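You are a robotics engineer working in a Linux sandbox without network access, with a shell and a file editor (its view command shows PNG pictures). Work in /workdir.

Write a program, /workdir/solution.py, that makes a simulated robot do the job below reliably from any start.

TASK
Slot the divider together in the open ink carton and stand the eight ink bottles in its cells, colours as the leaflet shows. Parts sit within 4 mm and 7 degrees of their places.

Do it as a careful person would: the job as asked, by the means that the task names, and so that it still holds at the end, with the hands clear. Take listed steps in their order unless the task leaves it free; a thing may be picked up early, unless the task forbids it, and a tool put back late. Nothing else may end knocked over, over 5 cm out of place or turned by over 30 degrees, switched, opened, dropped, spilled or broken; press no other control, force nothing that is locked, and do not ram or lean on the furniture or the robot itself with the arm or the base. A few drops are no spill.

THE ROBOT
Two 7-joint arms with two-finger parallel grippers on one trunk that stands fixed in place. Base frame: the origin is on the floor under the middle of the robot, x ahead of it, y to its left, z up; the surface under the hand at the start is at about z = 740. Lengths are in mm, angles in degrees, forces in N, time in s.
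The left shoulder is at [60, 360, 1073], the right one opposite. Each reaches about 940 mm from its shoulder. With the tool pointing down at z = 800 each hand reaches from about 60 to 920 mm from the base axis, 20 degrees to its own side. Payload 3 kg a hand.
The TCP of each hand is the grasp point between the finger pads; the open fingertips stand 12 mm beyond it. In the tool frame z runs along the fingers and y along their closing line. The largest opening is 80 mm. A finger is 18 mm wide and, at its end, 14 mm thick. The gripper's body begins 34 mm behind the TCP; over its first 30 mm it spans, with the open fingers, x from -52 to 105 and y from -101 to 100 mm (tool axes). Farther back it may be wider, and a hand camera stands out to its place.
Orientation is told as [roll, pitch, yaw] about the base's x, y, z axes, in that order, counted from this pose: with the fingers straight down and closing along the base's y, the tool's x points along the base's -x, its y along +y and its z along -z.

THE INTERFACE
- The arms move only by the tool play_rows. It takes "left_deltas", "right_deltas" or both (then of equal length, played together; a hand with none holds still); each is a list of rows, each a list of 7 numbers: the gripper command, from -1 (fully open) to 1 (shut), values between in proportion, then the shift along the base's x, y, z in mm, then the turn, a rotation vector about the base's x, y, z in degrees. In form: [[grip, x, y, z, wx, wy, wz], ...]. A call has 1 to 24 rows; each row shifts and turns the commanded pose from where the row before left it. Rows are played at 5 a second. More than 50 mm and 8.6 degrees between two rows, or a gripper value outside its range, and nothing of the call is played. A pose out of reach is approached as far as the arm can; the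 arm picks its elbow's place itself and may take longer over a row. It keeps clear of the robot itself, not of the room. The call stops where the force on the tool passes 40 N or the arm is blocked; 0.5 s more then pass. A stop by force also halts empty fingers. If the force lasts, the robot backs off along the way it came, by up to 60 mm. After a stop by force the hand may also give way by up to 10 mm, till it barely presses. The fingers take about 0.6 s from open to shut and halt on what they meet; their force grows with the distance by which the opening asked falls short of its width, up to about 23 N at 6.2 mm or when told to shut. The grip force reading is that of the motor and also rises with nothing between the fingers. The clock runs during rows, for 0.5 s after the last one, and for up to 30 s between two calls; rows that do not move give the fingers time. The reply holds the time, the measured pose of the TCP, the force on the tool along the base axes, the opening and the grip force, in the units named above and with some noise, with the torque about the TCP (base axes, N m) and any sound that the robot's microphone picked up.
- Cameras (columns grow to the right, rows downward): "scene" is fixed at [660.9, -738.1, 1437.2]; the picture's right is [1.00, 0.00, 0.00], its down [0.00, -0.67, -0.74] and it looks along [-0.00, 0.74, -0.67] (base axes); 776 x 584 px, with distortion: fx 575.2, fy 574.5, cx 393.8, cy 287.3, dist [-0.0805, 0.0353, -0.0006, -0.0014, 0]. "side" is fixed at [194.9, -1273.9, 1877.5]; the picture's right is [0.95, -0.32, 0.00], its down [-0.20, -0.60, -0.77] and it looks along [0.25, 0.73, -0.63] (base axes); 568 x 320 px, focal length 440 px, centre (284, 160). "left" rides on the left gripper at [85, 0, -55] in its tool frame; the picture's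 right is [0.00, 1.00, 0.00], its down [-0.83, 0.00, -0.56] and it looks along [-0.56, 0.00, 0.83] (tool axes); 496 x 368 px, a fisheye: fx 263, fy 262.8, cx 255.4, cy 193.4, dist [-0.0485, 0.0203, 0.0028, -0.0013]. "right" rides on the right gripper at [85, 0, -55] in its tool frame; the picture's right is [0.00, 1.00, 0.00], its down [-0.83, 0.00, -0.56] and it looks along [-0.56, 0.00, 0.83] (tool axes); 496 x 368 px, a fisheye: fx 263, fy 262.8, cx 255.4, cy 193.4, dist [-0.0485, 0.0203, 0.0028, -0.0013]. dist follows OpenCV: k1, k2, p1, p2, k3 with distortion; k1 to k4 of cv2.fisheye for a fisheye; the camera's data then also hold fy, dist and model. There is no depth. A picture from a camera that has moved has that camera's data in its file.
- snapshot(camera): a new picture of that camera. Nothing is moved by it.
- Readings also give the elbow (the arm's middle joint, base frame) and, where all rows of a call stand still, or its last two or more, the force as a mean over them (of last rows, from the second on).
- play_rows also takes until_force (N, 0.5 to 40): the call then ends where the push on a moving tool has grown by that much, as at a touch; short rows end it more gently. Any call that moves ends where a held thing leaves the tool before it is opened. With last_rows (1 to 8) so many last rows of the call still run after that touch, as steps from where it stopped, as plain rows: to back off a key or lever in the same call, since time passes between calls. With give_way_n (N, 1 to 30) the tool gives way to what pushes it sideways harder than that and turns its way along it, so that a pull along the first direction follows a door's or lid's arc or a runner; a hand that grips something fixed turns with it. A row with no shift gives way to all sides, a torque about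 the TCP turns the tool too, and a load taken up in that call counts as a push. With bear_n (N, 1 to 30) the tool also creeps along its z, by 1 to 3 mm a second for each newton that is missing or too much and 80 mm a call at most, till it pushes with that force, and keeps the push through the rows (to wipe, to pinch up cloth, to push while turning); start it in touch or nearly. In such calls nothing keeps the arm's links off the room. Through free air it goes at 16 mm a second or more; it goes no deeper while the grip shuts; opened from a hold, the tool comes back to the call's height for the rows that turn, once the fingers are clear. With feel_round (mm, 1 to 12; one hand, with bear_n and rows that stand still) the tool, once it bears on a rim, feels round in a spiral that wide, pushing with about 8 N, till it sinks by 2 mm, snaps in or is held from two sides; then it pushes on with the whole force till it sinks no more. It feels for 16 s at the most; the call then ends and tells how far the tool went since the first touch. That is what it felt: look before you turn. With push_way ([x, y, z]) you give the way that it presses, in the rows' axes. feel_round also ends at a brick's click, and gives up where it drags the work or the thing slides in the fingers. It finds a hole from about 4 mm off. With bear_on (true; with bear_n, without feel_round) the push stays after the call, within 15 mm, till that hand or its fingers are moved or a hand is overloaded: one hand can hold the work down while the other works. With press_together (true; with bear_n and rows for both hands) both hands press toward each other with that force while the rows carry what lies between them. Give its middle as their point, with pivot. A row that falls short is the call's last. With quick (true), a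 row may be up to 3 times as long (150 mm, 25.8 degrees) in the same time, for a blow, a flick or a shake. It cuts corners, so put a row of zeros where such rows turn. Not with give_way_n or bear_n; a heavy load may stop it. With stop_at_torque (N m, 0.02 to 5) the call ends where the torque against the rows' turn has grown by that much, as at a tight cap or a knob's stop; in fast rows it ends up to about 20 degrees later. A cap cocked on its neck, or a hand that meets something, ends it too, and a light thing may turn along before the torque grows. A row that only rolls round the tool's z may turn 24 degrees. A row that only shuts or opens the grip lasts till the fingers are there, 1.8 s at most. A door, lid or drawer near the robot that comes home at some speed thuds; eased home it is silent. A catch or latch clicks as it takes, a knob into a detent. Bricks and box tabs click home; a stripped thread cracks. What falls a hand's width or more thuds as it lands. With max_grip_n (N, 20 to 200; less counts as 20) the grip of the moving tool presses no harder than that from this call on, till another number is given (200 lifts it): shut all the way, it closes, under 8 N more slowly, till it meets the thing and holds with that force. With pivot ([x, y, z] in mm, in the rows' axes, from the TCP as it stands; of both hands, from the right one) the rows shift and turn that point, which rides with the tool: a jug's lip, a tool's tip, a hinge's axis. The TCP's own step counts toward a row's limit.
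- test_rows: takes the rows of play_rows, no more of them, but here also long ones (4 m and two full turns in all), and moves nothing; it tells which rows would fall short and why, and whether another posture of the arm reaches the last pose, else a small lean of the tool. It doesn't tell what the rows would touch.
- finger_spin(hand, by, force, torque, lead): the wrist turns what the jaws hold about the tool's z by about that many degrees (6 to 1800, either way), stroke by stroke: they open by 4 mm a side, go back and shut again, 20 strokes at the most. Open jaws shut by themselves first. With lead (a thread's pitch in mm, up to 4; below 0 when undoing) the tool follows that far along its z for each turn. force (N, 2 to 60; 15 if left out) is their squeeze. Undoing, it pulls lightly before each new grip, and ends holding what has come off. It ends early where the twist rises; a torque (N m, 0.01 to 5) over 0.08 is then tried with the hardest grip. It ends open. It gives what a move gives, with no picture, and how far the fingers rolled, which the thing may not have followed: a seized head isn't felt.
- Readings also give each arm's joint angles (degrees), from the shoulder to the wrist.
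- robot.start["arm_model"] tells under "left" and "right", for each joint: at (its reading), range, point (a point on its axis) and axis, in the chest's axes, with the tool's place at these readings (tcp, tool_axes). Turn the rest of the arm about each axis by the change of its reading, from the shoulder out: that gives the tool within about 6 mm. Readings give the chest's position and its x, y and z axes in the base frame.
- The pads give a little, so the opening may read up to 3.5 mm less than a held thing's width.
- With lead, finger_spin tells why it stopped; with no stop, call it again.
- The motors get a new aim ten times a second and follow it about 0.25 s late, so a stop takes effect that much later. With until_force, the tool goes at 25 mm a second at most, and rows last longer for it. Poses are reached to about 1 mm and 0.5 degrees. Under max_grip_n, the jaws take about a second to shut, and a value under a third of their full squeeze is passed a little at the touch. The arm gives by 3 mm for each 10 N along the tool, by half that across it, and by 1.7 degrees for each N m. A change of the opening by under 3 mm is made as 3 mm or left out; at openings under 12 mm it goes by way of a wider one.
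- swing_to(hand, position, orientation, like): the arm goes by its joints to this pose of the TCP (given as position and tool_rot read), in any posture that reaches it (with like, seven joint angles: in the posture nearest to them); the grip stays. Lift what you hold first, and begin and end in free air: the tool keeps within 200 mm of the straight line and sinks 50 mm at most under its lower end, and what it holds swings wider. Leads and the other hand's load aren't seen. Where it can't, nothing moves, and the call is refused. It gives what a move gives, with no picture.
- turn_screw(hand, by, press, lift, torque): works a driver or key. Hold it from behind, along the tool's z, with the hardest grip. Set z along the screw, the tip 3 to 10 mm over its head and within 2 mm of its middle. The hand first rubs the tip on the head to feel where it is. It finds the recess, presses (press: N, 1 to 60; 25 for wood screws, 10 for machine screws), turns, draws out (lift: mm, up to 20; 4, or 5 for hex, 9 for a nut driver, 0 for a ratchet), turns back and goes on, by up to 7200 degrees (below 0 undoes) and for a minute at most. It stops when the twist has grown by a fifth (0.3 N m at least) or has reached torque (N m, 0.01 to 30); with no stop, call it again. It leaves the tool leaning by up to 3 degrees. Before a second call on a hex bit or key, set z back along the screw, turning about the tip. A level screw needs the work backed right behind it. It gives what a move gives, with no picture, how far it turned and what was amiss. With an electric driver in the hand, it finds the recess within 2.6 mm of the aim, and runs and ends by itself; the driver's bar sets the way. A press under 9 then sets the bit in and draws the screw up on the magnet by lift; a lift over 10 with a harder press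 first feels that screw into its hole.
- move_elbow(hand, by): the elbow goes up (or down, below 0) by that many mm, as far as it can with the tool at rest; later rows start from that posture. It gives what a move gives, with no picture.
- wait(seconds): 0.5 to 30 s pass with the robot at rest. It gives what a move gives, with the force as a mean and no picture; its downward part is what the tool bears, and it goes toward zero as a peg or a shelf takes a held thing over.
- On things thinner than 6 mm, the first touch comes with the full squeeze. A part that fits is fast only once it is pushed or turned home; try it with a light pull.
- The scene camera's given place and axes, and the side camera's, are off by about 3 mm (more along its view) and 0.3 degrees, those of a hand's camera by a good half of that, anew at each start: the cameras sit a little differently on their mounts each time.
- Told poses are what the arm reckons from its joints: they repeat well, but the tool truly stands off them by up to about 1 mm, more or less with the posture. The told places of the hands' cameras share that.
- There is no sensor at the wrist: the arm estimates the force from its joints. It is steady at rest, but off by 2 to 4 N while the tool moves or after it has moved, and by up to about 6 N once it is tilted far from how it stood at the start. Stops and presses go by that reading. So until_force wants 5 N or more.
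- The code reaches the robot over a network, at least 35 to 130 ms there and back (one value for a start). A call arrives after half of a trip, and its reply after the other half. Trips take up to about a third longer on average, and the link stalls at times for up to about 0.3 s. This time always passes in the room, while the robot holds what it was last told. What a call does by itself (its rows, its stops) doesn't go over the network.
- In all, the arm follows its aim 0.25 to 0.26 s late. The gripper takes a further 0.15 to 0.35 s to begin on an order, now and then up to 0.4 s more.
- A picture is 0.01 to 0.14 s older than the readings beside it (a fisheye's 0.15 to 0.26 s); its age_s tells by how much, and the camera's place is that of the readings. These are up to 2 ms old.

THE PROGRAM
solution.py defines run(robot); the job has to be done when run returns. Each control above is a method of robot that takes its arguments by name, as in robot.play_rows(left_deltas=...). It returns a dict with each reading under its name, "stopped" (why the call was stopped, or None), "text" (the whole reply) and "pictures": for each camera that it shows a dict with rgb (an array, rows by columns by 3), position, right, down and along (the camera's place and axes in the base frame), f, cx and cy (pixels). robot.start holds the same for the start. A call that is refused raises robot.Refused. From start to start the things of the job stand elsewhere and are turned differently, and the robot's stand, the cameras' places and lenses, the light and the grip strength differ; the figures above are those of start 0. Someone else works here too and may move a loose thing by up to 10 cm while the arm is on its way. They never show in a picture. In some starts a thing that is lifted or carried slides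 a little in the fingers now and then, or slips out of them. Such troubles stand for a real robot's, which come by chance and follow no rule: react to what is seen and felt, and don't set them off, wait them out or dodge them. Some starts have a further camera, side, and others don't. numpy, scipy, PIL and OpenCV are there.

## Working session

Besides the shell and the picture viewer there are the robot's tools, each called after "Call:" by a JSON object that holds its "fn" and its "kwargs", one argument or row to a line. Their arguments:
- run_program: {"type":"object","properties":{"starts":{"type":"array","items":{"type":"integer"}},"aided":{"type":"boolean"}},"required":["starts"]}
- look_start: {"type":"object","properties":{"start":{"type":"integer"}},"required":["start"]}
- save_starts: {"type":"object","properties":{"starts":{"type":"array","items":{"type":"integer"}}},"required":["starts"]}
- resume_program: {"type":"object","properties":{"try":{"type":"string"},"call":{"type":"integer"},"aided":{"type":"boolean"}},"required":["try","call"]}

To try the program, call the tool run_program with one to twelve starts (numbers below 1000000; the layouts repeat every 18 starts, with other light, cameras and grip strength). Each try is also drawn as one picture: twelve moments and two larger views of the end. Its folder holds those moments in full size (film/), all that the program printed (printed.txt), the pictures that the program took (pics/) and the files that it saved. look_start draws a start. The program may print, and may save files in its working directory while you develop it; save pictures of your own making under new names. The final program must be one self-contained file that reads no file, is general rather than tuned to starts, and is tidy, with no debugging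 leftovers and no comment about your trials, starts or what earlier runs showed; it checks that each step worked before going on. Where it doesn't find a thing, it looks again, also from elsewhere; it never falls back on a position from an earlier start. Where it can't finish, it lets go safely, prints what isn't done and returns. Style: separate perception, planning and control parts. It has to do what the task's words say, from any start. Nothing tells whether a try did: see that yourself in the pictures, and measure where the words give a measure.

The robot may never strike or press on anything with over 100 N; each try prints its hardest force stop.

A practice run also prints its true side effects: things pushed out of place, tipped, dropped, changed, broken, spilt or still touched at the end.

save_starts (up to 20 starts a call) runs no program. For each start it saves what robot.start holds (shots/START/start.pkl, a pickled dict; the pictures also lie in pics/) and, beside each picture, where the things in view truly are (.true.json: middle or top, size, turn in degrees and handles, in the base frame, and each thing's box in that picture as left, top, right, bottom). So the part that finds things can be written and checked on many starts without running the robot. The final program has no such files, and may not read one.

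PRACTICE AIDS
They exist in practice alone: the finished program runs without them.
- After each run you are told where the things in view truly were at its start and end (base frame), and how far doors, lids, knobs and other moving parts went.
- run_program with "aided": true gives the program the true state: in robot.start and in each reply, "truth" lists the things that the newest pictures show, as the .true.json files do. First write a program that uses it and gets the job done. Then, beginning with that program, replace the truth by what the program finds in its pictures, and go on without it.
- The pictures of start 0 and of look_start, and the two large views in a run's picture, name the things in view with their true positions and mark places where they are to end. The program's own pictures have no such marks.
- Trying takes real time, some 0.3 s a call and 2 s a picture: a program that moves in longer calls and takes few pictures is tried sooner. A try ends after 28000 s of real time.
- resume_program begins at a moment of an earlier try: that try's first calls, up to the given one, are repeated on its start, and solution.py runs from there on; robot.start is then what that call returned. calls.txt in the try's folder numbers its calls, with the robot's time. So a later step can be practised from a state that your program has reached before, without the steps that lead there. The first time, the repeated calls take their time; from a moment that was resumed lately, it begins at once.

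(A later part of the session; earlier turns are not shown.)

```bash
cd /workdir && cat src/e_plan.py src/f_arm.py
```

```text
# ============================================================================================
# Planning: grasps, set-down poses and ways through the air
# ============================================================================================

SIDE = {'left': 1, 'right': -1}
OTHER = {'left': 'right', 'right': 'left'}
SHOULDER = {hand: np.array([60.0, 360.0 * side, 1073.0]) for hand, side in SIDE.items()}
UPPER_ARM, FOREARM, WRIST_BEHIND_TOOL, WRIST_OFFSET = 327.0, 393.0, 207.0, 88.0
LEAST_STRETCH, MOST_STRETCH, MOST_WRIST_TURN = 215.0, 714.0, 160.0
HOVER = 50.0
OVER_ALL = TABLE + WALL + BOTTLE_HIGH + 16
CAP_GRIP = BOTTLE_HIGH - 7
PITCHES = (0, 10, -10, 20, -20, 28, -28, 35)
OFF_MIDDLE = (0, 20, -20, 28, -28, 50, -50)
FINGERTIP = np.array([9.0, 0.0, 11.0])
FEEL_ON = 7.0
HEMMED_IN = 90.0
HAND_OVER_POINT, LEAST_HAND_GAP = np.array([480.0, 0.0, 960.0]), 12.0


def wrist(hand, pose):
    """About where the wrist has to be, from the shoulder."""
    along, arm = pose.axes[:, 2], pose.drawn_back(WRIST_BEHIND_TOOL).position - SHOULDER[hand]
    return arm - WRIST_OFFSET * normalised(arm - (arm @ along) * along)


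def stretch(hand, pose):
    return length(wrist(hand, pose))


def wrist_bend(hand, pose):
    """About how much more steeply the tool points down than the forearm does."""
    arm = wrist(hand, pose)
    reach, along = length(arm), pose.axes[:, 2]
    elbow = math.acos(min(1.0, (reach ** 2 + FOREARM ** 2 - UPPER_ARM ** 2) / (2 * FOREARM * reach)))
    return math.degrees(math.atan2(-along[2], along @ unit(heading(arm))) + math.asin(arm[2] / reach) - elbow)


def wrist_turn(hand, pose):
    """How far the last joint is from the middle of its range."""
    return pose.yaw - heading(pose.position - SHOULDER[hand]) + 45 * SIDE[hand]


def unwound(hand, pose):
    """The same pose, with the yaw by which the wrist gets there within its range."""
    return replace(pose, yaw=pose.yaw - wrist_turn(hand, pose) + wrap(wrist_turn(hand, pose)))


def strain(hand, poses):
    """How awkward these poses are for the arm; infinite when one is out of its reach."""
    stretches = [stretch(hand, pose) for pose in poses]
    turned = abs(wrist_turn(hand, poses[0]))
    if max(stretches) > MOST_STRETCH or min(stretches) < LEAST_STRETCH or turned > MOST_WRIST_TURN:
        return math.inf
    return (0.5 * max(0, max(stretches) - 690) + 0.2 * max(0, 260 - min(stretches))
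            + max(0, 5 - wrist_bend(hand, poses[0]))
            + 0.3 * max(0, turned - 130) + 0.02 * abs(wrist_turn(hand, poses[0]) - 45 * SIDE[hand]))


def width_between_fingers(load):
    """The width of a thing, given in tool axes, where the fingers meet it."""
    if load.kind == 'bottle':
        return 2 * (CAP_RADIUS if load.to_own(np.zeros(3))[2] > CAP_FROM else BOTTLE_RADIUS)
    return (STRIP_LENGTH[load.kind], STRIP_THICK, STRIP_HIGH)[np.abs(load.axes[1]).argmax()]


def openings(load):
    """The openings with which to come to a thing, given in tool axes, and to leave it."""
    width = width_between_fingers(load)
    return min(80.0, width + (21 if width < STRIP_HIGH else 12)), min(80.0, width + 9)


def centred(load):
    """A thing, given in tool axes, as the shutting fingers leave it: square between the pads."""
    if load.kind == 'bottle':
        across = Y - load.axes[1, 2] * load.axes[:, 2]
    else:
        across = max([*load.axes.T, *-load.axes.T], key=lambda axis: axis[1])
    correction = Rotation.align_vectors([Y], [across])[0].as_rotvec(degrees=True)
    load = moved(load, spin(correction), np.zeros(3))
    return replace(load, position=load.position - load.middle[1] * Y)


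def closing_along(direction, pitch):
    """Tool axes with this closing line, turned about it by pitch from pointing down as far as may be."""
    roll = math.degrees(math.asin(direction[2]))
    return Pose(np.zeros(3), heading(direction) - 90, 0, roll).axes @ turn(pitch * Y)


def bottle_grasps(bottle):
    """Ways to hold a bottle: each a cost and the tool poses that give that hold."""
    if bottle.axes[2, 2] > 0.995:
        for pitch in PITCHES:
            yield 0.7 * abs(pitch), [Pose(bottle.to_base(CAP_GRIP * UP), bottle.yaw + yaw, pitch)
                                     for yaw in range(0, 360, 15)]
        return
    level = unit(heading(bottle.axes[:, 2]) + 90)
    grips = [(CAP_GRIP, 42), (CAP_GRIP, 48), *itertools.product((35, 20, 50, CAP_GRIP), (0, 15, -15, 30, -30))]
    for (along, pitch), sign, (roll, back) in itertools.product(grips, (1, -1), ((0, 3), (0, 7), (12, 7), (-12, 7))):
        across = turn(roll * bottle.axes[:, 2]) @ (sign * level)
        pose = Pose.of(bottle.to_base(along * UP), closing_along(across, pitch)).drawn_back(back)
        if carried(pose, None, openings(bottle.seen_from(pose))[0])[0].bounds[0][2] > TABLE + 4:
            yield 0.3 * abs(pitch) + 0.3 * abs(roll) + back + 0.1 * abs(along - 35), [pose]


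def top_grasps(strip, alongs=(0, 20, -20), depths=(3, 0, -3)):
    """Ways to hold a standing strip by its faces at its top edge."""
    for pitch, depth, along in itertools.product(PITCHES, depths, alongs):
        top = strip.to_base((STRIP_HIGH - depth) * UP)
        yield (0.7 * abs(pitch) + (3 - depth) + 0.4 * abs(along),
               [Pose(top + along * unit(yaw), yaw, pitch) for yaw in (strip.yaw, strip.yaw + 180)])


def fallen_grasps(strip):
    """Ways to hold a strip in any pose: by its faces, by its long edges or by its ends.

    The fingers are to feel their way on from these poses by FEEL_ON.
    """
    alongs = [x for x in OFF_MIDDLE if abs(x) < STRIP_LENGTH[strip.kind] / 2 - 9]
    grips = [(1, 2, (x, 0, z), 7.0) for x in alongs for z in (0, STRIP_HIGH)]
    grips += [(2, 1, (x, 0, STRIP_HIGH / 2), -1.5) for x in alongs]
    grips += [(0, 1, (0, 0, z), -1.5) for z in (14, 24, 34) if strip.kind == 'short']
    for (closing, over, point, overlap), sign, pitch in itertools.product(grips, (1, -1), (0, 15, -15, 30, -30)):
        axes = closing_along(sign * strip.axes[:, closing], pitch)
        inward = strip.axes[:, over] * math.copysign(1, strip.axes[:, over] @ axes[:, 2])
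        pose = Pose.of(strip.to_base(point) - (np.abs(inward @ axes) @ FINGERTIP - overlap) * inward, axes)
        gripper, = carried(pose.drawn_back(-FEEL_ON), None, openings(strip.seen_from(pose))[0])
        if pose.lean < 50 and inward @ axes[:, 2] > 0.5 and gripper.gap(strip) > 1:
            yield 0.5 * pose.lean + 0.1 * abs(point[0]) + 25 * (closing == 0), [pose]


def tip_depth(pose):
    """How far the fingertips reach below the TCP."""
    return np.abs(pose.axes[2]) @ FINGERTIP


def carried(pose, load, opening):
    """The gripper and what it holds, at this pose."""
    gripper = Thing('gripper', pose.position, pose.axes, opening=opening)
    return [gripper, load.riding_on(pose)] if load else [gripper]


def raised(pose, load=None):
    """The pose lifted till the gripper and its load are over all things but the leaflet."""
    lowest = min(thing.bounds[0][2] for thing in carried(pose, load, 80))
    return pose.shifted(max(0.0, OVER_ALL + (0 if load else 25) - lowest) * UP)


@dataclass
class Transfer:
    cost: float
    hand: str
    thing: Thing
    target: Thing
    grasp: Pose
    set_down: Pose


class Planner:
    def __init__(self, world):
        self.world = world
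        self.refused = []

    def is_refused(self, hand, pose):
        return any(hand == other and same_pose(pose, refused) for other, refused in self.refused)

    def clearance(self, movers, obstacles):
        gap = min(mover.points[:, 2].min() - TABLE + 4 for mover in movers)
        for mover in movers:
            if self.world.wall:
                gap = min(gap, -self.world.wall.to_own(mover.points)[:, 1].max())
            for obstacle in obstacles:
                gap = mover.gap(obstacle, min(gap, 25.0))
        return gap

    def best_pose(self, hand, poses, opening, obstacles, budget=math.inf):
        """The cost and the pose that the hand reaches most easily and with the most room."""
        best = (budget, None)
        options = []
        for pose in poses:
            pose = unwound(hand, pose)
            options.append((strain(hand, [pose, pose.drawn_back(HOVER), pose.shifted(100 * UP)]), pose))
        for cost, pose in sorted(options, key=lambda option: option[0]):
            if cost >= best[0]:
                break
            if self.is_refused(hand, pose):
                continue
            room = math.inf
            for near in (pose, pose.shifted(20 * UP), pose.drawn_back(22), pose.drawn_back(HOVER), pose.shifted(100 * UP)):
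                room = min(room, self.clearance(carried(near, None, opening), obstacles))
                total = cost + 0.15 * max(0, 15 - room) ** 2
                if room < 1.8 or total >= best[0]:
                    break
            else:
                best = (total, pose)
        return best

    def set_down(self, hand, load, target, but=None, budget=math.inf):
        """The cost and the best tool pose for putting a held thing at target; None is the other hand."""
        if target is None:
            return self.hand_over(hand, load, budget)[:2]
        obstacles = [thing for thing in self.world.things(but) if not (self.crosses(target) and thing.kind == 'long')]
        return self.best_pose(hand, self.set_down_poses(load, target), openings(load)[1], obstacles, budget)

    def crosses(self, target):
        return target.kind == 'short' and target.gap(self.world.carton) < 5

    def set_down_poses(self, load, target):
        """The tool poses that bring a held thing to target, or as near as the fingertips allow.

        A short strip is let go before they meet the long strip that it crosses.
        """
        lowest_tip = target.bounds[1][2] + 2.5 if self.crosses(target) else TABLE + 3
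        poses = []
        for degrees in range(0, 360, 15 if load.kind == 'bottle' else 180):
            axes = target.axes @ turn(degrees * UP) @ load.axes.T
            if axes[2, 2] < -0.6 and abs(axes[2, 1]) < 0.15:
                pose = Pose.of(target.position - axes @ load.position, axes)
                poses.append(pose.at_height(max(pose.position[2], lowest_tip + tip_depth(pose))))
        return poses

    def hand_over(self, hand, load, budget=math.inf):
        """The cost and the poses of this hand and the other one for passing a held strip on."""
        best = (budget, None, None)
        away_from_rack = SIDE[hand] * self.world.rack.position[1] > 0
        giver = Thing('gripper', np.zeros(3), np.eye(3), opening=openings(load)[1])
        alongs = [x for x in OFF_MIDDLE if abs(x) < STRIP_LENGTH[load.kind] / 2 - 9]
        for hold_cost, holds in top_grasps(Thing(load.kind, np.zeros(3), np.eye(3)), alongs, (3,)):
            for hold in holds if 0.3 * hold_cost < best[0] else ():
                hold = Pose.of(load.to_base(hold.position), load.axes @ hold.axes)
                room = min(giver.gap(*carried(hold.drawn_back(back), None, 24)) for back in (0, 30))
                apart, down = normalised(UP - hold.axes[:, 2]), normalised(UP + hold.axes[:, 2])
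                for yaw in (0, 30, -30) if room > LEAST_HAND_GAP and hold.axes[2, 2] > -0.5 else ():
                    across = -SIDE[hand] * unit(90 + yaw)
                    axes = np.column_stack([across, -UP, np.cross(UP, across)]) @ [apart, down, np.cross(apart, down)]
                    give = unwound(hand, Pose.of(HAND_OVER_POINT - axes @ load.middle, axes))
                    take = unwound(OTHER[hand], Pose.of(give.position + axes @ hold.position, axes @ hold.axes))
                    cost = (0.3 * hold_cost + 0.2 * give.lean + 0.02 * (40 - room) ** 2 + 0.1 * abs(yaw)
                            + 40 * away_from_rack + strain(hand, [give]) + strain(OTHER[hand], [take]))
                    if cost < best[0] and not (self.is_refused(hand, give) or self.is_refused(OTHER[hand], take)):
                        best = (cost, give, take)
        return best

    def grasps(self, thing):
        if thing.kind == 'bottle':
            return bottle_grasps(thing)
        return top_grasps(thing) if self.world.in_rack(thing) else fallen_grasps(thing)

    def transfer(self, thing, target, busy_hand, budget=math.inf):
        """The best way to bring a thing to target with one grasp, or None."""
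        best = None
        obstacles = self.world.things(but=thing)
        for hold_cost, poses in sorted(self.grasps(thing), key=lambda option: option[0]):
            load = centred(thing.seen_from(poses[0]))
            for hand in SIDE:
                cost = hold_cost + 2 * (hand != busy_hand) + 0.03 * max(0, -SIDE[hand] * thing.position[1])
                if cost >= budget or target and not self.set_down_poses(load, target):
                    continue
                pick_cost, grasp = self.best_pose(hand, poses, openings(load)[0], obstacles, budget - cost)
                if grasp:
                    cost, held = cost + pick_cost, centred(thing.seen_from(grasp))
                    put_cost, pose = self.set_down(hand, held, target, thing, budget - cost)
                    if pose:
                        best = Transfer(cost + put_cost, hand, thing, target, grasp, pose)
                        budget = best.cost
        return best

    def free_spots(self, thing, room):
        """Spots of the table with this much room round them, first those that both hands reach easily."""
        others = self.world.things(but=thing)
        marks = [resting('bottle', 'black', (x, y), 0) for x, y in self.world.free_table
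                 if 300 < x < 700 and abs(y) < 450]
        spots = [mark.position for mark in marks if all(mark.gap(other, room) >= room for other in others)]
        return sorted(spots, key=lambda spot: length(spot - HAND_OVER_POINT))

    def asides(self, thing):
        """Where a thing can go for now, the best first; None stands for the other hand.

        It is laid down only where it can be taken with a better hold.
        """
        spots = (self.free_spots(thing, 100) or self.free_spots(thing, 60))[:16:2]
        if thing.kind == 'bottle':
            standing = [resting('bottle', thing.colour, spot, 0) for spot in self.free_spots(thing, 50)[:12:2]]
        else:
            others = [other for other in self.world.things(but=thing) if other is not self.world.rack]
            standing = [strip for strip in self.world.grooves(thing.kind)
                        if all(strip.gap(other) > 10 for other in others)] + [None]
            standing += [resting(thing.kind, thing.colour, spot, yaw) for spot in spots[:3] for yaw in (-45, 45)]
        yield from standing
        for spot, yaw in itertools.product(spots, (0, 180, 90, 45, 135)):
            lying = resting(thing.kind, thing.colour, spot, yaw, lying=True)
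            if self.first_transfer(lying, standing[:4], None):
                yield lying

    def can_grasp(self, thing):
        obstacles = self.world.things(but=thing)
        return any(self.best_pose(hand, poses, openings(thing.seen_from(poses[0]))[0], obstacles)[1]
                   for _, poses in self.grasps(thing) for hand in SIDE)

    def first_transfer(self, thing, targets, busy_hand):
        transfers = (self.transfer(thing, target, busy_hand) for target in targets)
        return next(filter(None, transfers), None) if self.can_grasp(thing) else None

    def make_room(self, thing, busy_hand):
        """The transfer that takes the nearest bottle away from a thing that is hemmed in, or None."""
        bottles = [other for other in self.world.loose if other is not thing and other.kind == 'bottle']
        for bottle in sorted(bottles, key=lambda other: other.gap(thing, HEMMED_IN)):
            if bottle.gap(thing, HEMMED_IN) < HEMMED_IN:
                targets = [resting('bottle', bottle.colour, spot, 0) for spot in self.free_spots(bottle, 50)]
                targets = [target for target in targets if target.gap(thing, 2 * HEMMED_IN) > HEMMED_IN + 20]
                transfer = self.first_transfer(bottle, targets[:12], busy_hand)
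                if transfer:
                    return transfer
        return None

    def next_transfer(self, busy_hand):
        """The next move and the place that it fills, if any.

        A fallen part is picked up first, and a part that cannot go straight to its place is moved aside.
        """
        world = self.world
        for thing in world.loose:
            transfer = not world.is_ready(thing) and self.first_transfer(thing, self.asides(thing), busy_hand)
            if transfer:
                return transfer, None
        step = min(place.step for place in world.open_places())
        places = [place for place in world.open_places() if place.step == step]
        for place in places:
            transfer = None
            for thing in filter(world.is_ready, filter(place.suits, world.loose)):
                budget = transfer.cost if transfer else math.inf
                transfer = self.transfer(thing, world.seat(place), busy_hand, budget) or transfer
            if transfer:
                return transfer, place
        for thing in world.loose:
            if not world.is_ready(thing) or any(place.suits(thing) for place in places):
                transfer = (world.is_ready(thing) and self.first_transfer(thing, self.asides(thing), busy_hand)
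                            or self.make_room(thing, busy_hand))
                if transfer:
                    return transfer, None
        raise Trouble('no way found to bring the next part to its place')

    def routes(self, hand, start, goal, load, opening):
        """Ways from start to goal that go up, across and down and keep clear of all things."""
        first, last = raised(start, load), raised(goal, load)
        obstacles = self.world.things()
        least = min(12.0, *(self.clearance(carried(pose, load, opening), obstacles) - 1 for pose in (first, last)))
        for back, up in sorted(itertools.product((0, 60, 130, 220), (0, 50, 120)), key=sum):
            way = [first, *(pose.shifted(up * UP - min(back, max(0, pose.position[0] - 350)) * X)
                            for pose in (first, last)), last]
            poses = [pose for a, b in zip(way, way[1:]) for pose in steps(a, b, 25, 10)]
            if all(LEAST_STRETCH - 20 < stretch(hand, pose) < MOST_STRETCH + 5
                   and self.clearance(carried(pose, load, opening), obstacles) > least for pose in poses):
                yield [*way, goal]

    def viewpoints(self, spot, yaws, busy_hand):
        """Hands and poses from which to look down at a spot of the table closely, the easiest first."""
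        options = []
        for hand, yaw, pitch in itertools.product(SIDE, yaws, (15, 0)):
            pose = Pose(np.array([*spot[:2], TABLE + 150]) + (15 - pitch) * 3 * unit(yaw), yaw, pitch)
            pose = unwound(hand, pose)
            if self.clearance(carried(pose, None, 80), self.world.things()) > 15:
                options.append((strain(hand, [pose]) + 0.2 * (15 - pitch) + 15 * (hand != busy_hand), hand, pose))
        return [option[1:] for option in sorted(options, key=lambda option: option[0]) if option[0] < math.inf]


def same_pose(a, b):
    return length(a.position - b.position) < 8 and length(a.angles - b.angles) < 5


def steps(start, goal, most_shift, most_turn):
    """Poses that lead from start to goal in even steps no larger than these."""
    count = max(math.ceil(length(goal.position - start.position) / most_shift),
                math.ceil(np.abs(goal.angles - start.angles).sum() / most_turn))
    return [start.towards(goal, (i + 1) / count) for i in range(count)]


# ============================================================================================
# Control: one arm with its gripper and its camera
# ============================================================================================

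MOST_ROWS = 24


class Arm:
    def __init__(self, robot, hand):
        self.robot, self.hand = robot, hand
        self.grip = -1.0
        self.load = None
        self.least_opening = 0.0
        self.mount_error = np.zeros(3)
        self.reading_error = np.zeros(3)
        self.read(robot.start)
        self.start_joints = self.joints

    def read(self, reply):
        position = reply[f'{self.hand}_position'] - self.reading_error
        self.pose = unwound(self.hand, Pose(position, *reply[f'{self.hand}_tool_rot'][::-1]))
        self.opening, self.joints = reply[f'{self.hand}_opening'], np.array(reply[f'{self.hand}_joint angles'])

    @property
    def is_twisted(self):
        return np.abs(self.joints - self.start_joints)[[0, 2, 4]].max() > 70

    def untwist(self):
        """Takes the posture of the start again. The tool swings out widely and comes back."""
        try:
            self.read(self.robot.swing_to(hand=self.hand, position=(self.pose.position + self.reading_error).tolist(),
                                          orientation=wrap(self.pose.angles[::-1]).tolist(),
                                          like=self.start_joints.tolist()))
        except self.robot.Refused as refusal:
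            raise NoWay(self.hand) from refusal

    def rows(self, way, most_shift, most_turn):
        poses = [pose for a, b in zip([self.pose, *way], way) for pose in steps(a, b, most_shift, most_turn)]
        return [[self.grip, *(b.position - a.position).tolist(),
                 *Rotation.from_matrix(b.axes @ a.axes.T).as_rotvec(degrees=True).tolist()]
                for a, b in zip([self.pose, *poses], poses)]

    def play(self, rows, **limits):
        """Plays the rows and tells whether they ended at a touch that limits asked for."""
        for first in range(0, len(rows), MOST_ROWS):
            reply = self.robot.play_rows(**{f'{self.hand}_deltas': rows[first:first + MOST_ROWS]}, **limits)
            self.read(reply)
            stopped = reply['stopped']
            if self.load and (self.opening < self.least_opening or 'left the tool' in (stopped or '')):
                name, self.load = self.load.name, None
                raise Trouble(f'the {name} slipped out of the {self.hand} hand')
            if stopped and not limits:
                raise Trouble(f'the {self.hand} arm was stopped: {stopped}')
            if stopped:
                return True
        return False

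    def can_follow(self, way):
        rows = self.rows(way, 400, 80)
        return not rows or 'fall short' not in self.robot.test_rows(**{f'{self.hand}_deltas': rows[:MOST_ROWS]})['text']

    def move(self, *way, step=40.0):
        self.play(self.rows(way, step, 7.5) + [[self.grip] + [0.0] * 6])
        if length(self.pose.position - way[-1].position) > 4:
            self.play(self.rows(way[-1:], step, 7.5) + [[self.grip] + [0.0] * 6])
            if length(self.pose.position - way[-1].position) > 4:
                raise Trouble(f'the {self.hand} arm fell short')

    def settle(self, goal):
        for _ in range(4):
            if length((self.pose.position - goal.position)[:2]) < 0.45 and abs(self.pose.yaw - goal.yaw) < 0.4:
                return
            self.move(goal)

    def feel(self, goal, force, step):
        """Goes toward goal and tells whether the tool met something on the way."""
        return self.play(self.rows([goal], step, 3.0), until_force=force)

    def set_opening(self, width):
        self.grip = 1 - width / 40
        self.play([[self.grip] + [0.0] * 6])

    def grasp(self, thing):
        """Shuts the fingers on a thing and checks that they hold something of its width."""
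        load = centred(thing.seen_from(self.pose))
        width, before = width_between_fingers(load), self.opening
        self.set_opening(0)
        if not max(1.0, width - 4) < self.opening < width + 3:
            self.set_opening(before)
            raise Trouble(f'the {self.hand} hand missed the {thing.name}')
        self.load, self.least_opening = load, max(0.8, width - 8)

    def release(self):
        load, self.load = self.load, None
        self.set_opening(openings(load)[1])

    def look(self):
        """Takes a picture; its camera data also tell by how much the arm's readings are off."""
        view = View(self.robot.snapshot(camera=self.hand)['pictures'][self.hand], self.opening, self.mount_error)
        error = self.pose.position - view.tool.position
        self.reading_error = self.reading_error + error
        self.pose = self.pose.shifted(-error)
        return view

    def calibrate(self, views):
        error = mount_error(views)
        self.mount_error = self.mount_error + error
        for view in views:
            view.eye = view.eye + view.tool.axes @ error
```

```bash
cd /workdir && cat src/g_job.py
```

```text
# ============================================================================================
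# The job
# ============================================================================================

MOST_MOVES, MOST_TROUBLES_IN_A_ROW = 60, 8
NUDGES = ((0, 0), (0, 0), (0, 1.5), (0, -1.5), (1.5, 0), (-1.5, 0))
ASTRIDE, MOST_PROUD = 27.0, 4.5


def stations(hand, second_look):
    """Poses high over the table from which the hand's camera surveys its side."""
    side = SIDE[hand]
    poses = ([(600, 60, 0, 20), (380, 200, 0, 25), (520, 560, 20, 10)] if second_look else
             [(480, 230, 0, 10), (520, 200, 0, -22), (620, 420, -60, 10)])
    return [Pose(np.array([x, y * side, 1080.0]), yaw * side, pitch) for x, y, yaw, pitch in poses]


def rest_pose(hand):
    return Pose(np.array([400.0, 560.0 * SIDE[hand], 1040.0]), 20.0 * SIDE[hand])


class Job:
    def __init__(self, robot):
        self.robot = robot
        self.world = World()
        self.planner = Planner(self.world)
        self.arms = {hand: Arm(robot, hand) for hand in SIDE}
        self.arm = self.arms['right']
        self.surveyed = False

    def run(self):
        world, troubles = self.world, 0
        for _ in range(MOST_MOVES):
            try:
                if not self.surveyed:
                    self.survey()
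                    self.surveyed = True
                to_do = len(world.open_places())
                if not to_do:
                    self.inspect_carton()
                    if world.open_places():
                        raise NotSeen('all bottles in their cells')
                    break
                self.advance()
                if len(world.open_places()) < to_do:
                    troubles = 0
            except Trouble as trouble:
                print(f'{trouble}; looking round again')
                troubles, self.surveyed = troubles + 1, False
                if troubles >= MOST_TROUBLES_IN_A_ROW:
                    break
                self.robot.wait(seconds=2)
        self.finish()

    # ---- getting about

    def use(self, hand):
        """Makes this hand the working one; the other one waits out of the way."""
        self.arm = other = self.arms[OTHER[hand]]
        if not same_pose(other.pose, rest_pose(other.hand)):
            self.travel(rest_pose(other.hand))
        self.arm = self.arms[hand]
        return self.arm

    def go(self, goal, then=()):
        """Goes to goal if there is a clear way after which the arm can go on through then."""
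        arm = self.arm
        opening = max(arm.opening, 40 * (1 - arm.grip))
        for way in itertools.islice(self.planner.routes(arm.hand, arm.pose, goal, arm.load, opening), 4):
            if arm.can_follow([*way, *then]):
                if way[0].position[2] > arm.pose.position[2] + 5:
                    arm.move(way[0], step=20)
                arm.move(*way[1:])
                return True
        return False

    def travel(self, goal, then=()):
        arm = self.arm
        if self.go(goal, then):
            return
        if arm.is_twisted and self.go(rest_pose(arm.hand)):
            arm.untwist()
            if self.go(goal, then):
                return
        raise NoWay(arm.hand)

    # ---- looking

    def look_round(self, second_look):
        views = []
        for arm in sorted(self.arms.values(), key=lambda arm: arm is not self.arm):
            self.use(arm.hand)
            if not arm.load:
                arm.grip = -1.0
            own = []
            for pose in stations(arm.hand, second_look):
                self.travel(pose)
                own.append(arm.look())
            if not arm.load and not arm.mount_error.any():
                arm.calibrate(own)
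            views += own
        return views

    def look_closely(self, spot, yaws):
        """A close view of a spot by a free hand at one of these yaws, or None if it cannot be had."""
        for hand, pose in self.planner.viewpoints(spot, yaws, self.arm.hand):
            if not self.arms[hand].load:
                try:
                    self.use(hand).grip = -1.0
                    self.travel(pose)
                    return self.arm.look()
                except NoWay:
                    continue
        return None

    def look_all_round(self, spot):
        views = [self.look_closely(spot, yaws) for yaws in ((-60, -30, -90), (60, 30, 90))]
        views.append(self.look_closely(spot, (180, 150, -150)) or self.look_closely(spot, (0,)))
        return list(filter(None, views))

    def held(self):
        return [arm.load for arm in self.arms.values() if arm.load]

    def missing(self, *kinds):
        return [(kind, colour) for kind, colour in self.world.missing(self.held()) if kind in kinds]

    def survey(self):
        """Finds all things anew. What is not found at once is sought closely and from elsewhere."""
        world = self.world
        search = Search(self.look_round(second_look=False))
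        try:
            find_fixtures(world, search)
        except NotSeen:
            search = Search(search.views + self.look_round(second_look=True))
            find_fixtures(world, search)
        world.loose = []
        self.seek_bottles(search)
        views = search.views
        if self.missing('long', 'short'):
            close_views = self.look_all_round(world.rack.position) or views
            self.track('rack', close_views)
            world.add_found(strips_in_rack(world, close_views), self.held())
            views = views + close_views
        if world.missing(self.held()):
            views = views + self.inspect_carton()
        if world.missing(self.held()):
            second_views = self.look_round(second_look=True)
            self.seek_bottles(Search(search.views + second_views))
            self.seek_fallen(views + second_views)

    def seek_bottles(self, search):
        for _, colour in self.missing('bottle'):
            self.world.add_found(bottles_on_table(search, colour), self.held())

    def seek_fallen(self, views):
        world = self.world
        for _, colour in self.missing('bottle'):
            world.add_found(bottles_in_open_cells(world, views, colour), self.held())
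        for spot in card_spots(views, world.things())[:4]:
            close_views = self.look_all_round(spot) if self.missing('long', 'short') else []
            for kind, _ in self.missing('long', 'short') if len(close_views) > 1 else ():
                world.add_found(fallen_strips(kind, spot, close_views, views, world.things()), self.held())

    def track(self, kind, views, also=()):
        """Updates the carton or the rack, and what stands in it, from close views."""
        world = self.world
        old = getattr(world, kind)
        held = [self.arm.load.riding_on(self.arm.pose)] if self.arm.load else []
        new = tracked(old, views, [*world.things(but=old), *held, *also])
        if kind == 'rack':
            world.loose = [part.following(old, new) if world.in_rack(part) else part for part in world.loose]
        setattr(world, kind, new)

    def follow(self, thing, view):
        """Finds a loose part again in a close view. A strip in the rack is found by way of the rack.

        One view places a fallen strip less well than the survey did, so it only has to be there.
        """
        world = self.world
        index = world.loose.index(thing)
        if world.in_rack(thing):
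            self.track('rack', [view])
        else:
            seen = tracked(thing, [view], world.things(but=thing))
            world.loose[index] = seen if thing.kind == 'bottle' else thing
        return world.loose[index]

    def inspect_carton(self):
        """Looks into the carton from two sides and notes which places are filled. Bottles hide the strips."""
        world, views = self.world, []
        for side in (45, -45):
            before = world.carton
            view = self.look_closely(before.position, [before.yaw + side, before.yaw + side + 180])
            if not view:
                raise NotSeen('the carton from close by')
            self.track('carton', [view])
            for earlier in views:
                earlier.eye = earlier.eye + world.carton.position - before.position
            views.append(view)
        for place in world.places:
            if place.part.kind == 'bottle' or not world.has_seated('bottle'):
                place.filled = is_seated(world, place, views)
        return views

    # ---- handling

    def advance(self):
        """Makes the next move."""
        for arm in self.arms.values():
            if arm.load:
                return self.free_hand(arm.hand)
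        transfer, place = self.planner.next_transfer(self.arm.hand)
        if self.take(transfer):
            self.fill(place) if place else self.put_aside(transfer.target)

    def free_hand(self, hand, may_pass=True):
        arm = self.use(hand)
        for target in self.planner.asides(arm.load.riding_on(arm.pose)):
            if (target or may_pass) and self.planner.set_down(hand, arm.load, target)[1]:
                return self.put_aside(target)
        raise Trouble(f'no spot found for the {arm.load.name}')

    def come_to(self, pose, then):
        """Travels to pose. Where the arm cannot go on as planned, the planner learns of it."""
        try:
            self.travel(pose, then)
        except NoWay:
            self.planner.refused.append((self.arm.hand, then[0]))
            raise

    def take(self, transfer):
        """Grasps a thing. Gives False where the arm cannot make this transfer after all."""
        world, thing, grasp = self.world, transfer.thing, transfer.grasp
        arm = self.use(transfer.hand)
        load = centred(thing.seen_from(grasp))
        arm.grip = 1 - openings(load)[0] / 40
        try:
            self.come_to(grasp.drawn_back(HOVER),
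                         [grasp, raised(grasp, load), raised(transfer.set_down, load), transfer.set_down])
        except NoWay:
            return False
        seen = self.follow(thing, arm.look())
        turned = 0 if thing.kind == 'bottle' and thing.upright else wrap(seen.yaw - thing.yaw)
        grasp = replace(grasp, position=seen.to_base(thing.to_own(grasp.position)), yaw=grasp.yaw + turned)
        self.close_on(seen, grasp, feeling=thing.kind != 'bottle' and not world.in_rack(seen))
        world.loose.remove(seen)
        return True

    def close_on(self, thing, grasp, feeling=False):
        """Goes in to the grasp pose, or with feeling on till the fingertips touch, and grasps."""
        arm, hover = self.arm, grasp.drawn_back(HOVER)
        arm.settle(hover)
        try:
            if arm.feel(grasp.drawn_back(4 if feeling else 0), 10, 5):
                raise Trouble(f'the fingers met something on their way to the {thing.name}')
            arm.settle(grasp.drawn_back(4 if feeling else 0))
            if feeling and arm.feel(grasp.drawn_back(-FEEL_ON), 6, 1):
                arm.move(arm.pose.drawn_back(0.8))
            arm.grasp(thing)
        except Trouble:
            self.planner.refused.append((arm.hand, grasp))
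            arm.move(hover, step=15)
            raise

    def hand_over(self):
        """Passes a strip on to the other hand, which takes it by its top edge."""
        giver = self.arm
        _, give, take = self.planner.hand_over(giver.hand, giver.load)
        if not give:
            raise Trouble(f'the {giver.load.name} cannot be passed on')
        self.come_to(give, [give])
        giver.look()
        giver.settle(give)
        strip = giver.load.riding_on(giver.pose)
        self.arm = taker = self.arms[OTHER[giver.hand]]
        taker.grip = 1 - openings(strip.seen_from(take))[0] / 40
        self.come_to(take.drawn_back(2 * HOVER), [take])
        taker.look()
        try:
            self.close_on(strip, take)
        except Trouble:
            taker.move(take.drawn_back(2 * HOVER))
            raise
        giver.release()
        giver.move(give.drawn_back(2 * HOVER), step=15)

    def carry_over(self, target):
        """Carries the load over target and gives the planned set-down pose."""
        arm = self.arm
        pose = self.planner.set_down(arm.hand, arm.load, target)[1]
        if not pose:
            raise Trouble(f'no room to put the {arm.load.name} down')
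        self.come_to(raised(pose, arm.load), [pose])
        return pose

    def look_past_load(self):
        """Takes a picture, and notes from it how far a held bottle has slid in the fingers."""
        arm = self.arm
        view = arm.look()
        if arm.load.kind == 'bottle':
            arm.load = track_held(arm.load, view) or arm.load
        return view

    def aim(self, planned, target):
        """The set-down pose nearest to the planned one, for the load as it is held now."""
        poses = self.planner.set_down_poses(self.arm.load, target)
        if not poses:
            raise Trouble(f'the {self.arm.load.name} has turned in the fingers')
        pose = min(poses, key=lambda pose: abs(wrap(pose.yaw - planned.yaw)))
        return replace(pose, yaw=planned.yaw + wrap(pose.yaw - planned.yaw))

    def lower(self, pose, to_touch):
        """Lowers the load to pose and tells whether it got there."""
        arm = self.arm
        touched = arm.feel(pose.shifted(5 * UP) if to_touch else pose, 9, 4)
        if to_touch and not touched:
            arm.feel(pose.shifted(-4 * UP), 6, 1.5)
        return arm.pose.position[2] < pose.position[2] + 8

    def straddle(self, above):
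        """Slides a short strip to its slot astride the long one, which cannot tip over like that."""
        arm, aside = self.arm, 8 * unit(above.yaw + 90)
        astride = above.shifted(-ASTRIDE * UP)
        arm.settle(above.shifted(aside))
        return not (arm.feel(astride.shifted(aside), 9, 4) or arm.feel(astride, 9, 2))

    def let_go(self):
        arm = self.arm
        arm.release()
        arm.move(raised(arm.pose), step=15)

    def insert(self, part, kind):
        """Puts the load into the carton or the rack, in whose axes part is given."""
        world, arm = self.world, self.arm

        def target():
            return part.riding_on(getattr(world, kind))

        def over_rim(pose):
            return pose.shifted((getattr(world, kind).bounds[1][2] + 8 - arm.load.riding_on(pose).position[2]) * UP)

        pose = self.carry_over(target())
        self.track(kind, [self.look_past_load()])
        for along, across in NUDGES:
            above = over_rim(self.aim(pose, target()))
            arm.move(above.at_height(max(arm.pose.position[2], above.position[2])), above, step=20)
            self.track(kind, [self.look_past_load()])
            pose = self.aim(pose, target()).shifted(along * unit(pose.yaw) + across * unit(pose.yaw + 90))
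            crossing = self.planner.crosses(target())
            if crossing and not world.has_seated('short'):
                entered = self.straddle(over_rim(pose))
            else:
                arm.settle(over_rim(pose))
                entered = True
            if entered and self.lower(pose, to_touch=not crossing):
                return self.let_go()
            arm.move(arm.pose.at_height(above.position[2]), step=10)
        raise Trouble(f'the {part.name} does not go into the {kind}')

    def press_home(self, strip):
        """Pushes on a strip with the shut fingers and feels whether it is down in its place."""
        arm = self.arm
        above, home = arm.pose, arm.pose.at_height(strip.bounds[1][2] + tip_depth(arm.pose))
        arm.set_opening(0)
        arm.feel(home.shifted(12 * UP), 9, 5)
        for force in (6, 15):
            arm.feel(home.shifted(-5 * UP), force, 1.5)
            proud = arm.pose.position[2] - home.position[2]
            if proud < MOST_PROUD:
                break
        arm.move(above, step=15)
        if proud >= MOST_PROUD:
            raise Trouble(f'the {strip.name} stands {proud:.0f} mm proud')

    def fill(self, place):
        world = self.world
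        self.insert(place.part, 'carton')
        if place.part.kind == 'short':
            self.press_home(world.seat(place))
        if place.part.kind == 'bottle':
            view = self.arm.look()
            self.track('carton', [view], also=[world.seat(place)])
            place.filled = is_seated(world, place, [view])
        else:
            self.inspect_carton()
        if not place.filled:
            raise NotSeen(f'the {place.part.name} in its place')

    def put_aside(self, target):
        """Passes the load on, or puts it into the rack or on the table, where a new survey will find it."""
        world, arm = self.world, self.arm
        if target is None:
            return self.hand_over()
        if world.in_rack(target):
            self.insert(target.seen_from(world.rack), 'rack')
        else:
            pose = self.carry_over(target)
            self.look_past_load()
            pose = self.aim(pose, target)
            arm.move(raised(pose, arm.load), pose.shifted(25 * UP), step=20)
            if not self.lower(pose, to_touch=True):
                raise Trouble(f'the {arm.load.name} met something on its way down')
            self.let_go()
        self.surveyed = False

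    def finish(self):
        """Puts down what the hands hold, takes them clear and tells what is left to do."""
        for hand, arm in self.arms.items():
            try:
                if arm.load:
                    self.free_hand(hand, may_pass=False)
            except Trouble as trouble:
                print(trouble)
        try:
            for arm in self.arms.values():
                if arm.load:
                    self.arm = arm
                    arm.feel(arm.pose.at_height(TABLE), 6, 3)
                    self.let_go()
            for hand in SIDE:
                self.use(hand)
        except Trouble as trouble:
            print(trouble)
        left = [place.part.name for place in self.world.open_places()]
        print('not done: the leaflet could not be read' if not self.world.places else
              f'not done: {", ".join(left)}' if left else 'done')


def run(robot):
    Job(robot).run()
```

```bash
cd /workdir && sed -n 165,272p src/b_world.py; cat tmp/dbg.py; cat tmp/x4.py; cat tmp/x6.py; cat tmp/chk.py; cat tmp/lg.sh tmp/lb.sh tmp/ed.py
```

```text
        return self.to_base(self.shape.edges[:, :3])

    @cached_property
    def bounds(self):
        return self.points.min(0), self.points.max(0)

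    def to_base(self, points):
        return np.asarray(points) @ self.axes.T + self.position

    def to_own(self, points):
        return (points - self.position) @ self.axes

    def seen_from(self, frame):
        """This thing in the axes of frame, which is a pose or another thing."""
        return replace(self, position=(self.position - frame.position) @ frame.axes, axes=frame.axes.T @ self.axes)

    def riding_on(self, frame):
        """The reverse of seen_from."""
        return replace(self, position=frame.position + frame.axes @ self.position, axes=frame.axes @ self.axes)

    def following(self, old, new):
        """This thing after the one that it rests on has gone from old to new."""
        return self.seen_from(old).riding_on(new)

    def gap(self, other, enough=40.0):
        """The distance between two things, told exactly only below enough."""
        gap = enough
        for a, b in ((self, other), (other, self)):
            low, high = a.bounds
            near = b.points[((b.points > low - gap) & (b.points < high + gap)).all(1)]
            if len(near):
                gap = min(gap, a.distance(near).min())
        return gap

    def overlaps(self, other):
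        return self.gap(other) < -3 or length(self.middle - other.middle) < 3

    def distance(self, points):
        own = self.to_own(points)
        return np.min([solid_distance(solid, own) for solid in self.shape.solids], axis=0)

    def hides(self, points, eye):
        """Tells for each point whether this thing lies between it and eye."""
        starts = self.to_own(points)
        rays = self.to_own(eye) - starts + 1e-9
        hidden = np.zeros(len(points), bool)
        for solid in self.shape.solids:
            a, b = (solid[:3] - solid[3:6] - starts) / rays, (solid[:3] + solid[3:6] - starts) / rays
            enters, leaves = np.minimum(a, b).max(1).clip(0, 1), np.maximum(a, b).min(1).clip(0, 1)
            hit = np.flatnonzero(leaves > enters)
            if len(hit):
                along = np.linspace(enters[hit], leaves[hit], 7)[1:-1, :, None]
                hidden[hit] |= solid_distance(solid, starts[hit] + along * rays[hit]).min(0) < -0.25
        return hidden


def resting(kind, colour, spot, yaw, lying=False):
    """A thing on the table. A lying one has its middle over spot and its top toward yaw + 90."""
    foot, axes = np.array([spot[0], spot[1], TABLE]), turn(yaw * UP)
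    if kind == 'leaflet':
        axes = axes @ turn(-SHEET_LEAN * X)
    elif lying:
        high, thick = (BOTTLE_HIGH, 2 * BOTTLE_RADIUS) if kind == 'bottle' else (STRIP_HIGH, STRIP_THICK)
        axes = axes @ turn(-90 * X)
        foot += thick / 2 * UP - high / 2 * axes[:, 2]
    return Thing(kind, foot, axes, colour)


@dataclass(eq=False)
class Place:
    """A place in the carton. The leaflet's steps are done in the order of their numbers."""
    step: int
    part: Thing
    filled: bool = False

    def suits(self, thing):
        return (thing.kind, thing.colour) == (self.part.kind, self.part.colour)


def places_for(rows):
    """The places of all parts, from the colours of the carton's back row and front row."""
    places = [Place(1, Thing('long', WALL * UP, np.eye(3)))]
    places += [Place(3 if x else 2, Thing('short', np.array([x, 0, WALL]), turn(90 * UP))) for x in (0, -CELL, CELL)]
    for step, y, row in zip((4, 5), (CELL / 2, -CELL / 2), rows):
        places += [Place(step, Thing('bottle', np.array([(column - 1.5) * CELL, y, WALL]), np.eye(3), colour))
                   for column, colour in enumerate(row)]
    return places


class World:
    def __init__(self):
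        self.carton = self.rack = self.leaflet = self.wall = None
        self.places = []
        self.loose = []
        self.free_table = []

    def seat(self, place):
        return place.part.riding_on(self.carton)

    def open_places(self):
        return [place for place in self.places if not place.filled]

    def has_seated(self, kind):
        return any(place.filled and place.part.kind == kind for place in self.places)

    def missing(self, held):
        """The kinds and colours of the parts that the open places need and that are nowhere known."""
        return (Counter((place.part.kind, place.part.colour) for place in self.open_places())


# ---------------- debug harness (development only)
import json, time, traceback
_L = open('log.txt', 'w'); _META = []; _TRUTH = [None]; _T0 = time.time(); _NOW = [0]
def log(*a): _L.write(f'{_NOW[0]:6.1f} ' + ' '.join(str(np.round(x, 1).tolist()) if isinstance(x, np.ndarray) else f'{x:.2f}' if isinstance(x, float) else str(x) for x in a) + '\n'); _L.flush()
_print = print
def print(*a): log('PRINT', *a); _print(*a)
def fp(p): return f'{np.round(p.position).astype(int).tolist()} y{p.yaw:.0f} p{getattr(p,"pitch",0):.0f} r{getattr(p,"roll",0):.0f}' if p else None
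def _wrap(cls, name, after=None, before=None):
    f = cls[name] if isinstance(cls, dict) else getattr(cls, name)
    def g(*a, **k):
        if before: before(*a, **k)
        r = f(*a, **k)
        if after: after(r, *a, **k)
        return r
    cls.__setitem__(name, g) if isinstance(cls, dict) else setattr(cls, name, g)
def _true(thing):
    if not _TRUTH[0]: return ''
    c = [t for t in _TRUTH[0] if thing.kind in t['name'] and (thing.kind != 'bottle' or thing.colour in t['name'])]
    if not c: return 'truth: none'
    t = min(c, key=lambda t: length(thing.middle - t['centre'])); return f'err {np.round(thing.middle - t["centre"], 1).tolist()} tilt {t["tilt"]}'
_SUP = [0]
_FIT = [None]
_wrap(globals(), 'fit', lambda r, *a, **k: (_SUP.__setitem__(0, float(r[1])), _FIT.__setitem__(0, r[0])))
_wrap(globals(), 'is_seated', lambda r, w, p, v: (bool(r) != p.filled) and log('  seated', p.part.name, bool(r), _SUP[0], (_FIT[0].middle - w.seat(p).middle) @ w.carton.axes, _true(_FIT[0]) if r else ''))
_GR = [0, None, False]; _CAP = dict(time=800, troubles=4)
_INJ = dict(plan={}, n=0, left=None)
def _grasped(r, s, t):
    _GR[:2] = _NOW[0], s.pose.position; log('  grasped', s.opening)
    _INJ['left'] = _INJ['plan'](_INJ['n'], t) if callable(_INJ['plan']) else _INJ['plan'].get(_INJ['n']); _INJ['n'] += 1; _INJ['open'] = 1 - (s.opening + 9) / 40
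_wrap(Arm, 'release', before=lambda s: _INJ.__setitem__('left', None))
_wrap(Arm, 'grasp', _grasped)
_wrap(Job, 'survey', before=lambda s: _GR.__setitem__(2, True))
MOST_TROUBLES_IN_A_ROW = 4
def _dump(truth):
    log('  TRUTH', '; '.join(f"{t['name'][:5]} {[round(c) for c in t['centre']]} y{t['yaw']:.0f} t{t['tilt']:.0f}" for t in truth if t['tilt'] > 4 and 'leaflet' not in t['name'] or 'divider' in t['name'] and _CAP.get('strips', 1) or 'bottle' in t['name'] and t['centre'][2] > 790))
_tracked = tracked
def tracked(t, *a, **k):
    try: r = _tracked(t, *a, **k)
    except NotSeen: log('  track', t.name, _SUP[0], 'FAIL', fp(t), _true(t)); raise
    log('  track', t.name, _SUP[0], r.position - t.position, wrap(r.yaw - t.yaw), _true(r)); return r
_wrap(globals(), 'track_held', lambda r, t, v: log('  held', t.name, _SUP[0], *((r.position - t.position, float(np.degrees(np.arcsin(np.cross(t.axes[:, 2], r.axes[:, 2])[1]))), _true(r.riding_on(v.tool))) if r else ('FAIL',))))
_wrap(Job, 'take', before=lambda s, t: log('TAKE', t.thing.name, t.hand, f'cost {t.cost:.0f}', fp(t.grasp), '->', fp(t.set_down)), after=lambda r, s, t: r or log('  REFUSED'))
_wrap(Job, 'lower', lambda r, s, p, **k: log('  lower', r, s.arm.pose.position - p.position))
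_wrap(Job, 'survey', lambda r, s: log('SURVEY missing', list(s.world.missing(s.held())), '; '.join(f'{t.name[:5]} {t.middle[0]:.0f},{t.middle[1]:.0f} y{t.yaw:.0f}' + ('' if t.kind in ('carton', 'rack', 'leaflet') or s.world.is_ready(t) and t.kind == 'bottle' else ' ' + _true(t) if s.world.is_ready(t) else f' FALLEN z{t.middle[2]:.0f} t{math.degrees(math.acos(min(1,t.axes[2,2]))):.0f} {_true(t)}') for t in (s.world.carton, s.world.rack, s.world.leaflet, *s.world.loose))))
_wrap(Job, 'hand_over', lambda r, s: log('  handed over', s.arm.opening, _true(s.arm.load.riding_on(s.arm.pose))), before=lambda s: log('HAND OVER'))
_wrap(Job, 'put_aside', before=lambda s, t: log('  aside', t and fp(t), t and t.upright))
_wrap(Arm, 'feel', lambda r, s, g, f, st: r and f != 9 and log('  touch', f, s.pose.position - g.position))
_wrap(Arm, 'can_follow', lambda r, s, w: r or log('  cannot follow', _NOW[1][:110], fp(w[-1])))
_wrap(Arm, 'untwist', lambda r, s: log('  untwisted', s.hand))
_wrap(Arm, 'calibrate', lambda r, s, v: log('mount', s.hand, s.mount_error))
_NOW.append('')
class _Robot:
    def __init__(s, r): s.r = r; s.start = r.start; s.Refused = r.Refused; s.last = r.start
    def __getattr__(s, n):
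        def g(**k):
            key = next((x for x in k if x.endswith('_deltas')), None); drop = False
            if n == 'play_rows' and _INJ.get('near') and s.last[key[:-7] + '_opening'] < 40:
                at = np.array(s.last[key[:-7] + '_position']) + np.cumsum(np.array(k[key])[:, 1:4], 0)
                hit = np.flatnonzero(length((at - _INJ['near'][0])[:, :2]) < _INJ['near'][1])
                if len(hit): _INJ['left'] = max(0, int(hit[0]) - _INJ['near'][2]); _INJ['near'] = None
            if n == 'play_rows' and _INJ['left'] is not None:
                rows = k[key]
                if _INJ['left'] < len(rows):
                    i = _INJ['left']; rows = (rows + [[0.] * 7] * 4)[:min(24, i + 4)]
                    k[key] = rows[:i] + [[max(-1, _INJ['open']), *x[1:]] for x in rows[i:]]; _INJ['left'] = None; drop = True
                else: _INJ['left'] -= len(rows)
            r = getattr(s.r, n)(**k)
            if drop: r = dict(s.r.play_rows(**{key: [[1.] + [0.] * 6]})); r['stopped'] = 'INJECTED: the held thing left the tool'
            _NOW[0] = r.get('time', _NOW[0])
            if 'left_opening' in r: s.last = r
            if n == 'test_rows': _NOW[1] = r['text'][:400]
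            if n == 'snapshot':
                _TRUTH[0] = r.get('truth'); st = [f.name for f in traceback.extract_stack()]
                _META.append(dict(tag=st[-3], cam=k['camera'], truth=r.get('truth'), opening=s.last.get(k['camera'] + '_opening'))); json.dump(_META, open('meta.json', 'w')); log('  pic', len(_META) - 1, st[-3])
            if r.get('stopped') and 'changed by as much' not in r['stopped']:
                h = 'left' if 'left_deltas' in k else 'right'
                log('  STOP', r['stopped'], 'since grasp', float(_NOW[0] - _GR[0]), np.array(r[h + '_position']) - (_GR[1] if _GR[1] is not None else 0))
            if n == 'snapshot' and _GR[2] and _NOW[0] > 30 and r.get('truth'): _GR[2] = False; _dump(r['truth'])
            if _NOW[0] > _CAP['time']: raise SystemExit
            return r
        return g
def _setup(robot): pass
def run(robot):
    _setup(robot)
    try: Job(_Robot(robot)).run()
    except SystemExit: print('harness time cap')
    finally: log('END real', time.time() - _T0, 'cpu', time.process_time())

def _setup(robot):
    global MOST_TROUBLES
    MOST_TROUBLES = 5; _CAP['time'] = 900
    rng = np.random.default_rng(int(abs(robot.start['left_position'][0] * 100 + robot.start['right_position'][1] * 7)))
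    _INJ['plan'] = {int(rng.choice([0, 1, 1, 2])): int(rng.integers(7, 15))}; log('plan', _INJ['plan'])
    def stop(r, s, p):
        if all(q.filled for q in s.world.places[:4]): log('STRIPS DONE'); raise SystemExit
    _wrap(Job, 'fill', stop)

def _setup(robot):
    global places_for, MOST_TROUBLES_IN_A_ROW
    MOST_TROUBLES_IN_A_ROW = 5; _CAP['time'] = 1000; _CAP['strips'] = 0
    rng = np.random.default_rng(int(abs(robot.start['left_position'][0] * 100 + robot.start['right_position'][1] * 7)))
    old = places_for
    places_for = lambda rows: old(rows)[4:]
    last = [False]
    def plan(n, t):
        last[0] = not last[0] and t.upright
        if last[0]:
            row = int(rng.integers(1, 11)); log('  inject', row); return row
    _INJ['plan'] = plan
"""final errors of aided runs: python3 tmp/chk.py 012"""
import sys,json,glob,numpy as np
def check(T):
    c=[t for t in T if 'carton' in t['name']][0]; a=np.radians(c['yaw']); R=np.array([[np.cos(a),-np.sin(a)],[np.sin(a),np.cos(a)]])
    ds=[];db=[];ya=[];cells={}
    for t in T:
        p=(np.array(t['centre'][:2])-c['centre'][:2])@R; n=t['name']
        if 'divider' in n:
            q=np.array([0 if 'long' in n else np.clip(round(p[0]/40),-1,1)*40,0]); ds.append(np.linalg.norm([*(p-q),t['centre'][2]-768])); ya.append(max(abs((t['yaw']-c['yaw']-90*('short' in n)+90)%180-90),t.get('tilt',0)))
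        elif 'bottle' in n:
            i,j=int(np.clip(p[0]//40+2,0,3)),int(p[1]<0); cells[j,i]=n[:3].replace('bla','K')[0].upper(); db.append(np.linalg.norm([p[0]-(i-1.5)*40,p[1]-(20-40*j),t['centre'][2]-787])); ya.append(t.get('tilt',0))
    pat=''.join(cells.get((j,i),'-') for j in (0,1) for i in range(4))
    ok=len(ds)==4 and len(db)==8 and max(ds+db)<4 and max(ya)<7 and pat in('GRBKBKGR','RGKBKBRG')
    return f"{'OK ' if ok else 'BAD'} strips {max(ds or [99]):.1f} bottles {max(db or [99]):.1f} angle {max(ya or [99]):.0f} {pat}"
if __name__=='__main__':
    for d in sorted(glob.glob(f'/workdir/runs/{sys.argv[1]}_*')):
        m=json.load(open(d+'/meta.json'))
        x=[x for x in m if any('carton' in t['name'] for t in x['truth'] or [])][-1]
        print(d.split('/')[-1],check(x['truth']))
#!/bin/sh
# lg.sh rundir [from-pattern] : condensed log
grep -vE "  pic |mount |  track (carton|rack) 0\.[3-9][0-9] \[|  held " runs/$1/log.txt | sed -E 's/(carto|rack|leafl) [-0-9,]+ y[-0-9]+; //g; s/(red b|green|blue |black) [-0-9,]+ y[-0-9]+(; |$)//g; s/divider //' | awk -v p="${2:-.}" '$0~p{f=1} f' | cut -c1-${3:-230}
#!/bin/sh
# lb.sh rundir : bottle recovery digest
grep -E "TRUTH .|FALLEN|FAIL|PRINT|aside|REFUSED|untwist|cannot follow|TAKE|missing \[\(|lower False" runs/$1/log.txt | grep -v "slipped out" | sed -E 's/(carto|rack|leafl) [-0-9,]+ y[-0-9]+; //g; s/(red b|green|blue |black) [-0-9,]+ y[-0-9]+(; |$)//g; s/; looking round again//; s/ bottle//; s/ r-?0//g' | awk '/TAKE/{ if ($0 !~ /p-?(3[6-9]|4[0-9])/ && !f) next } /FALLEN/{f=1} /aside/{f=0} {print}' | cut -c1-${2:-150}
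def sub(f,a,b,n=1):
    s=open(f).read(); assert s.count(a)>=1,(f,a); open(f,'w').write(s.replace(a,b,n))
def cut(f,a,b,new):
    s=open(f).read(); i=s.index(a); j=s.index(b,i) if b else len(s); open(f,'w').write(s[:i]+new+s[j:])
```

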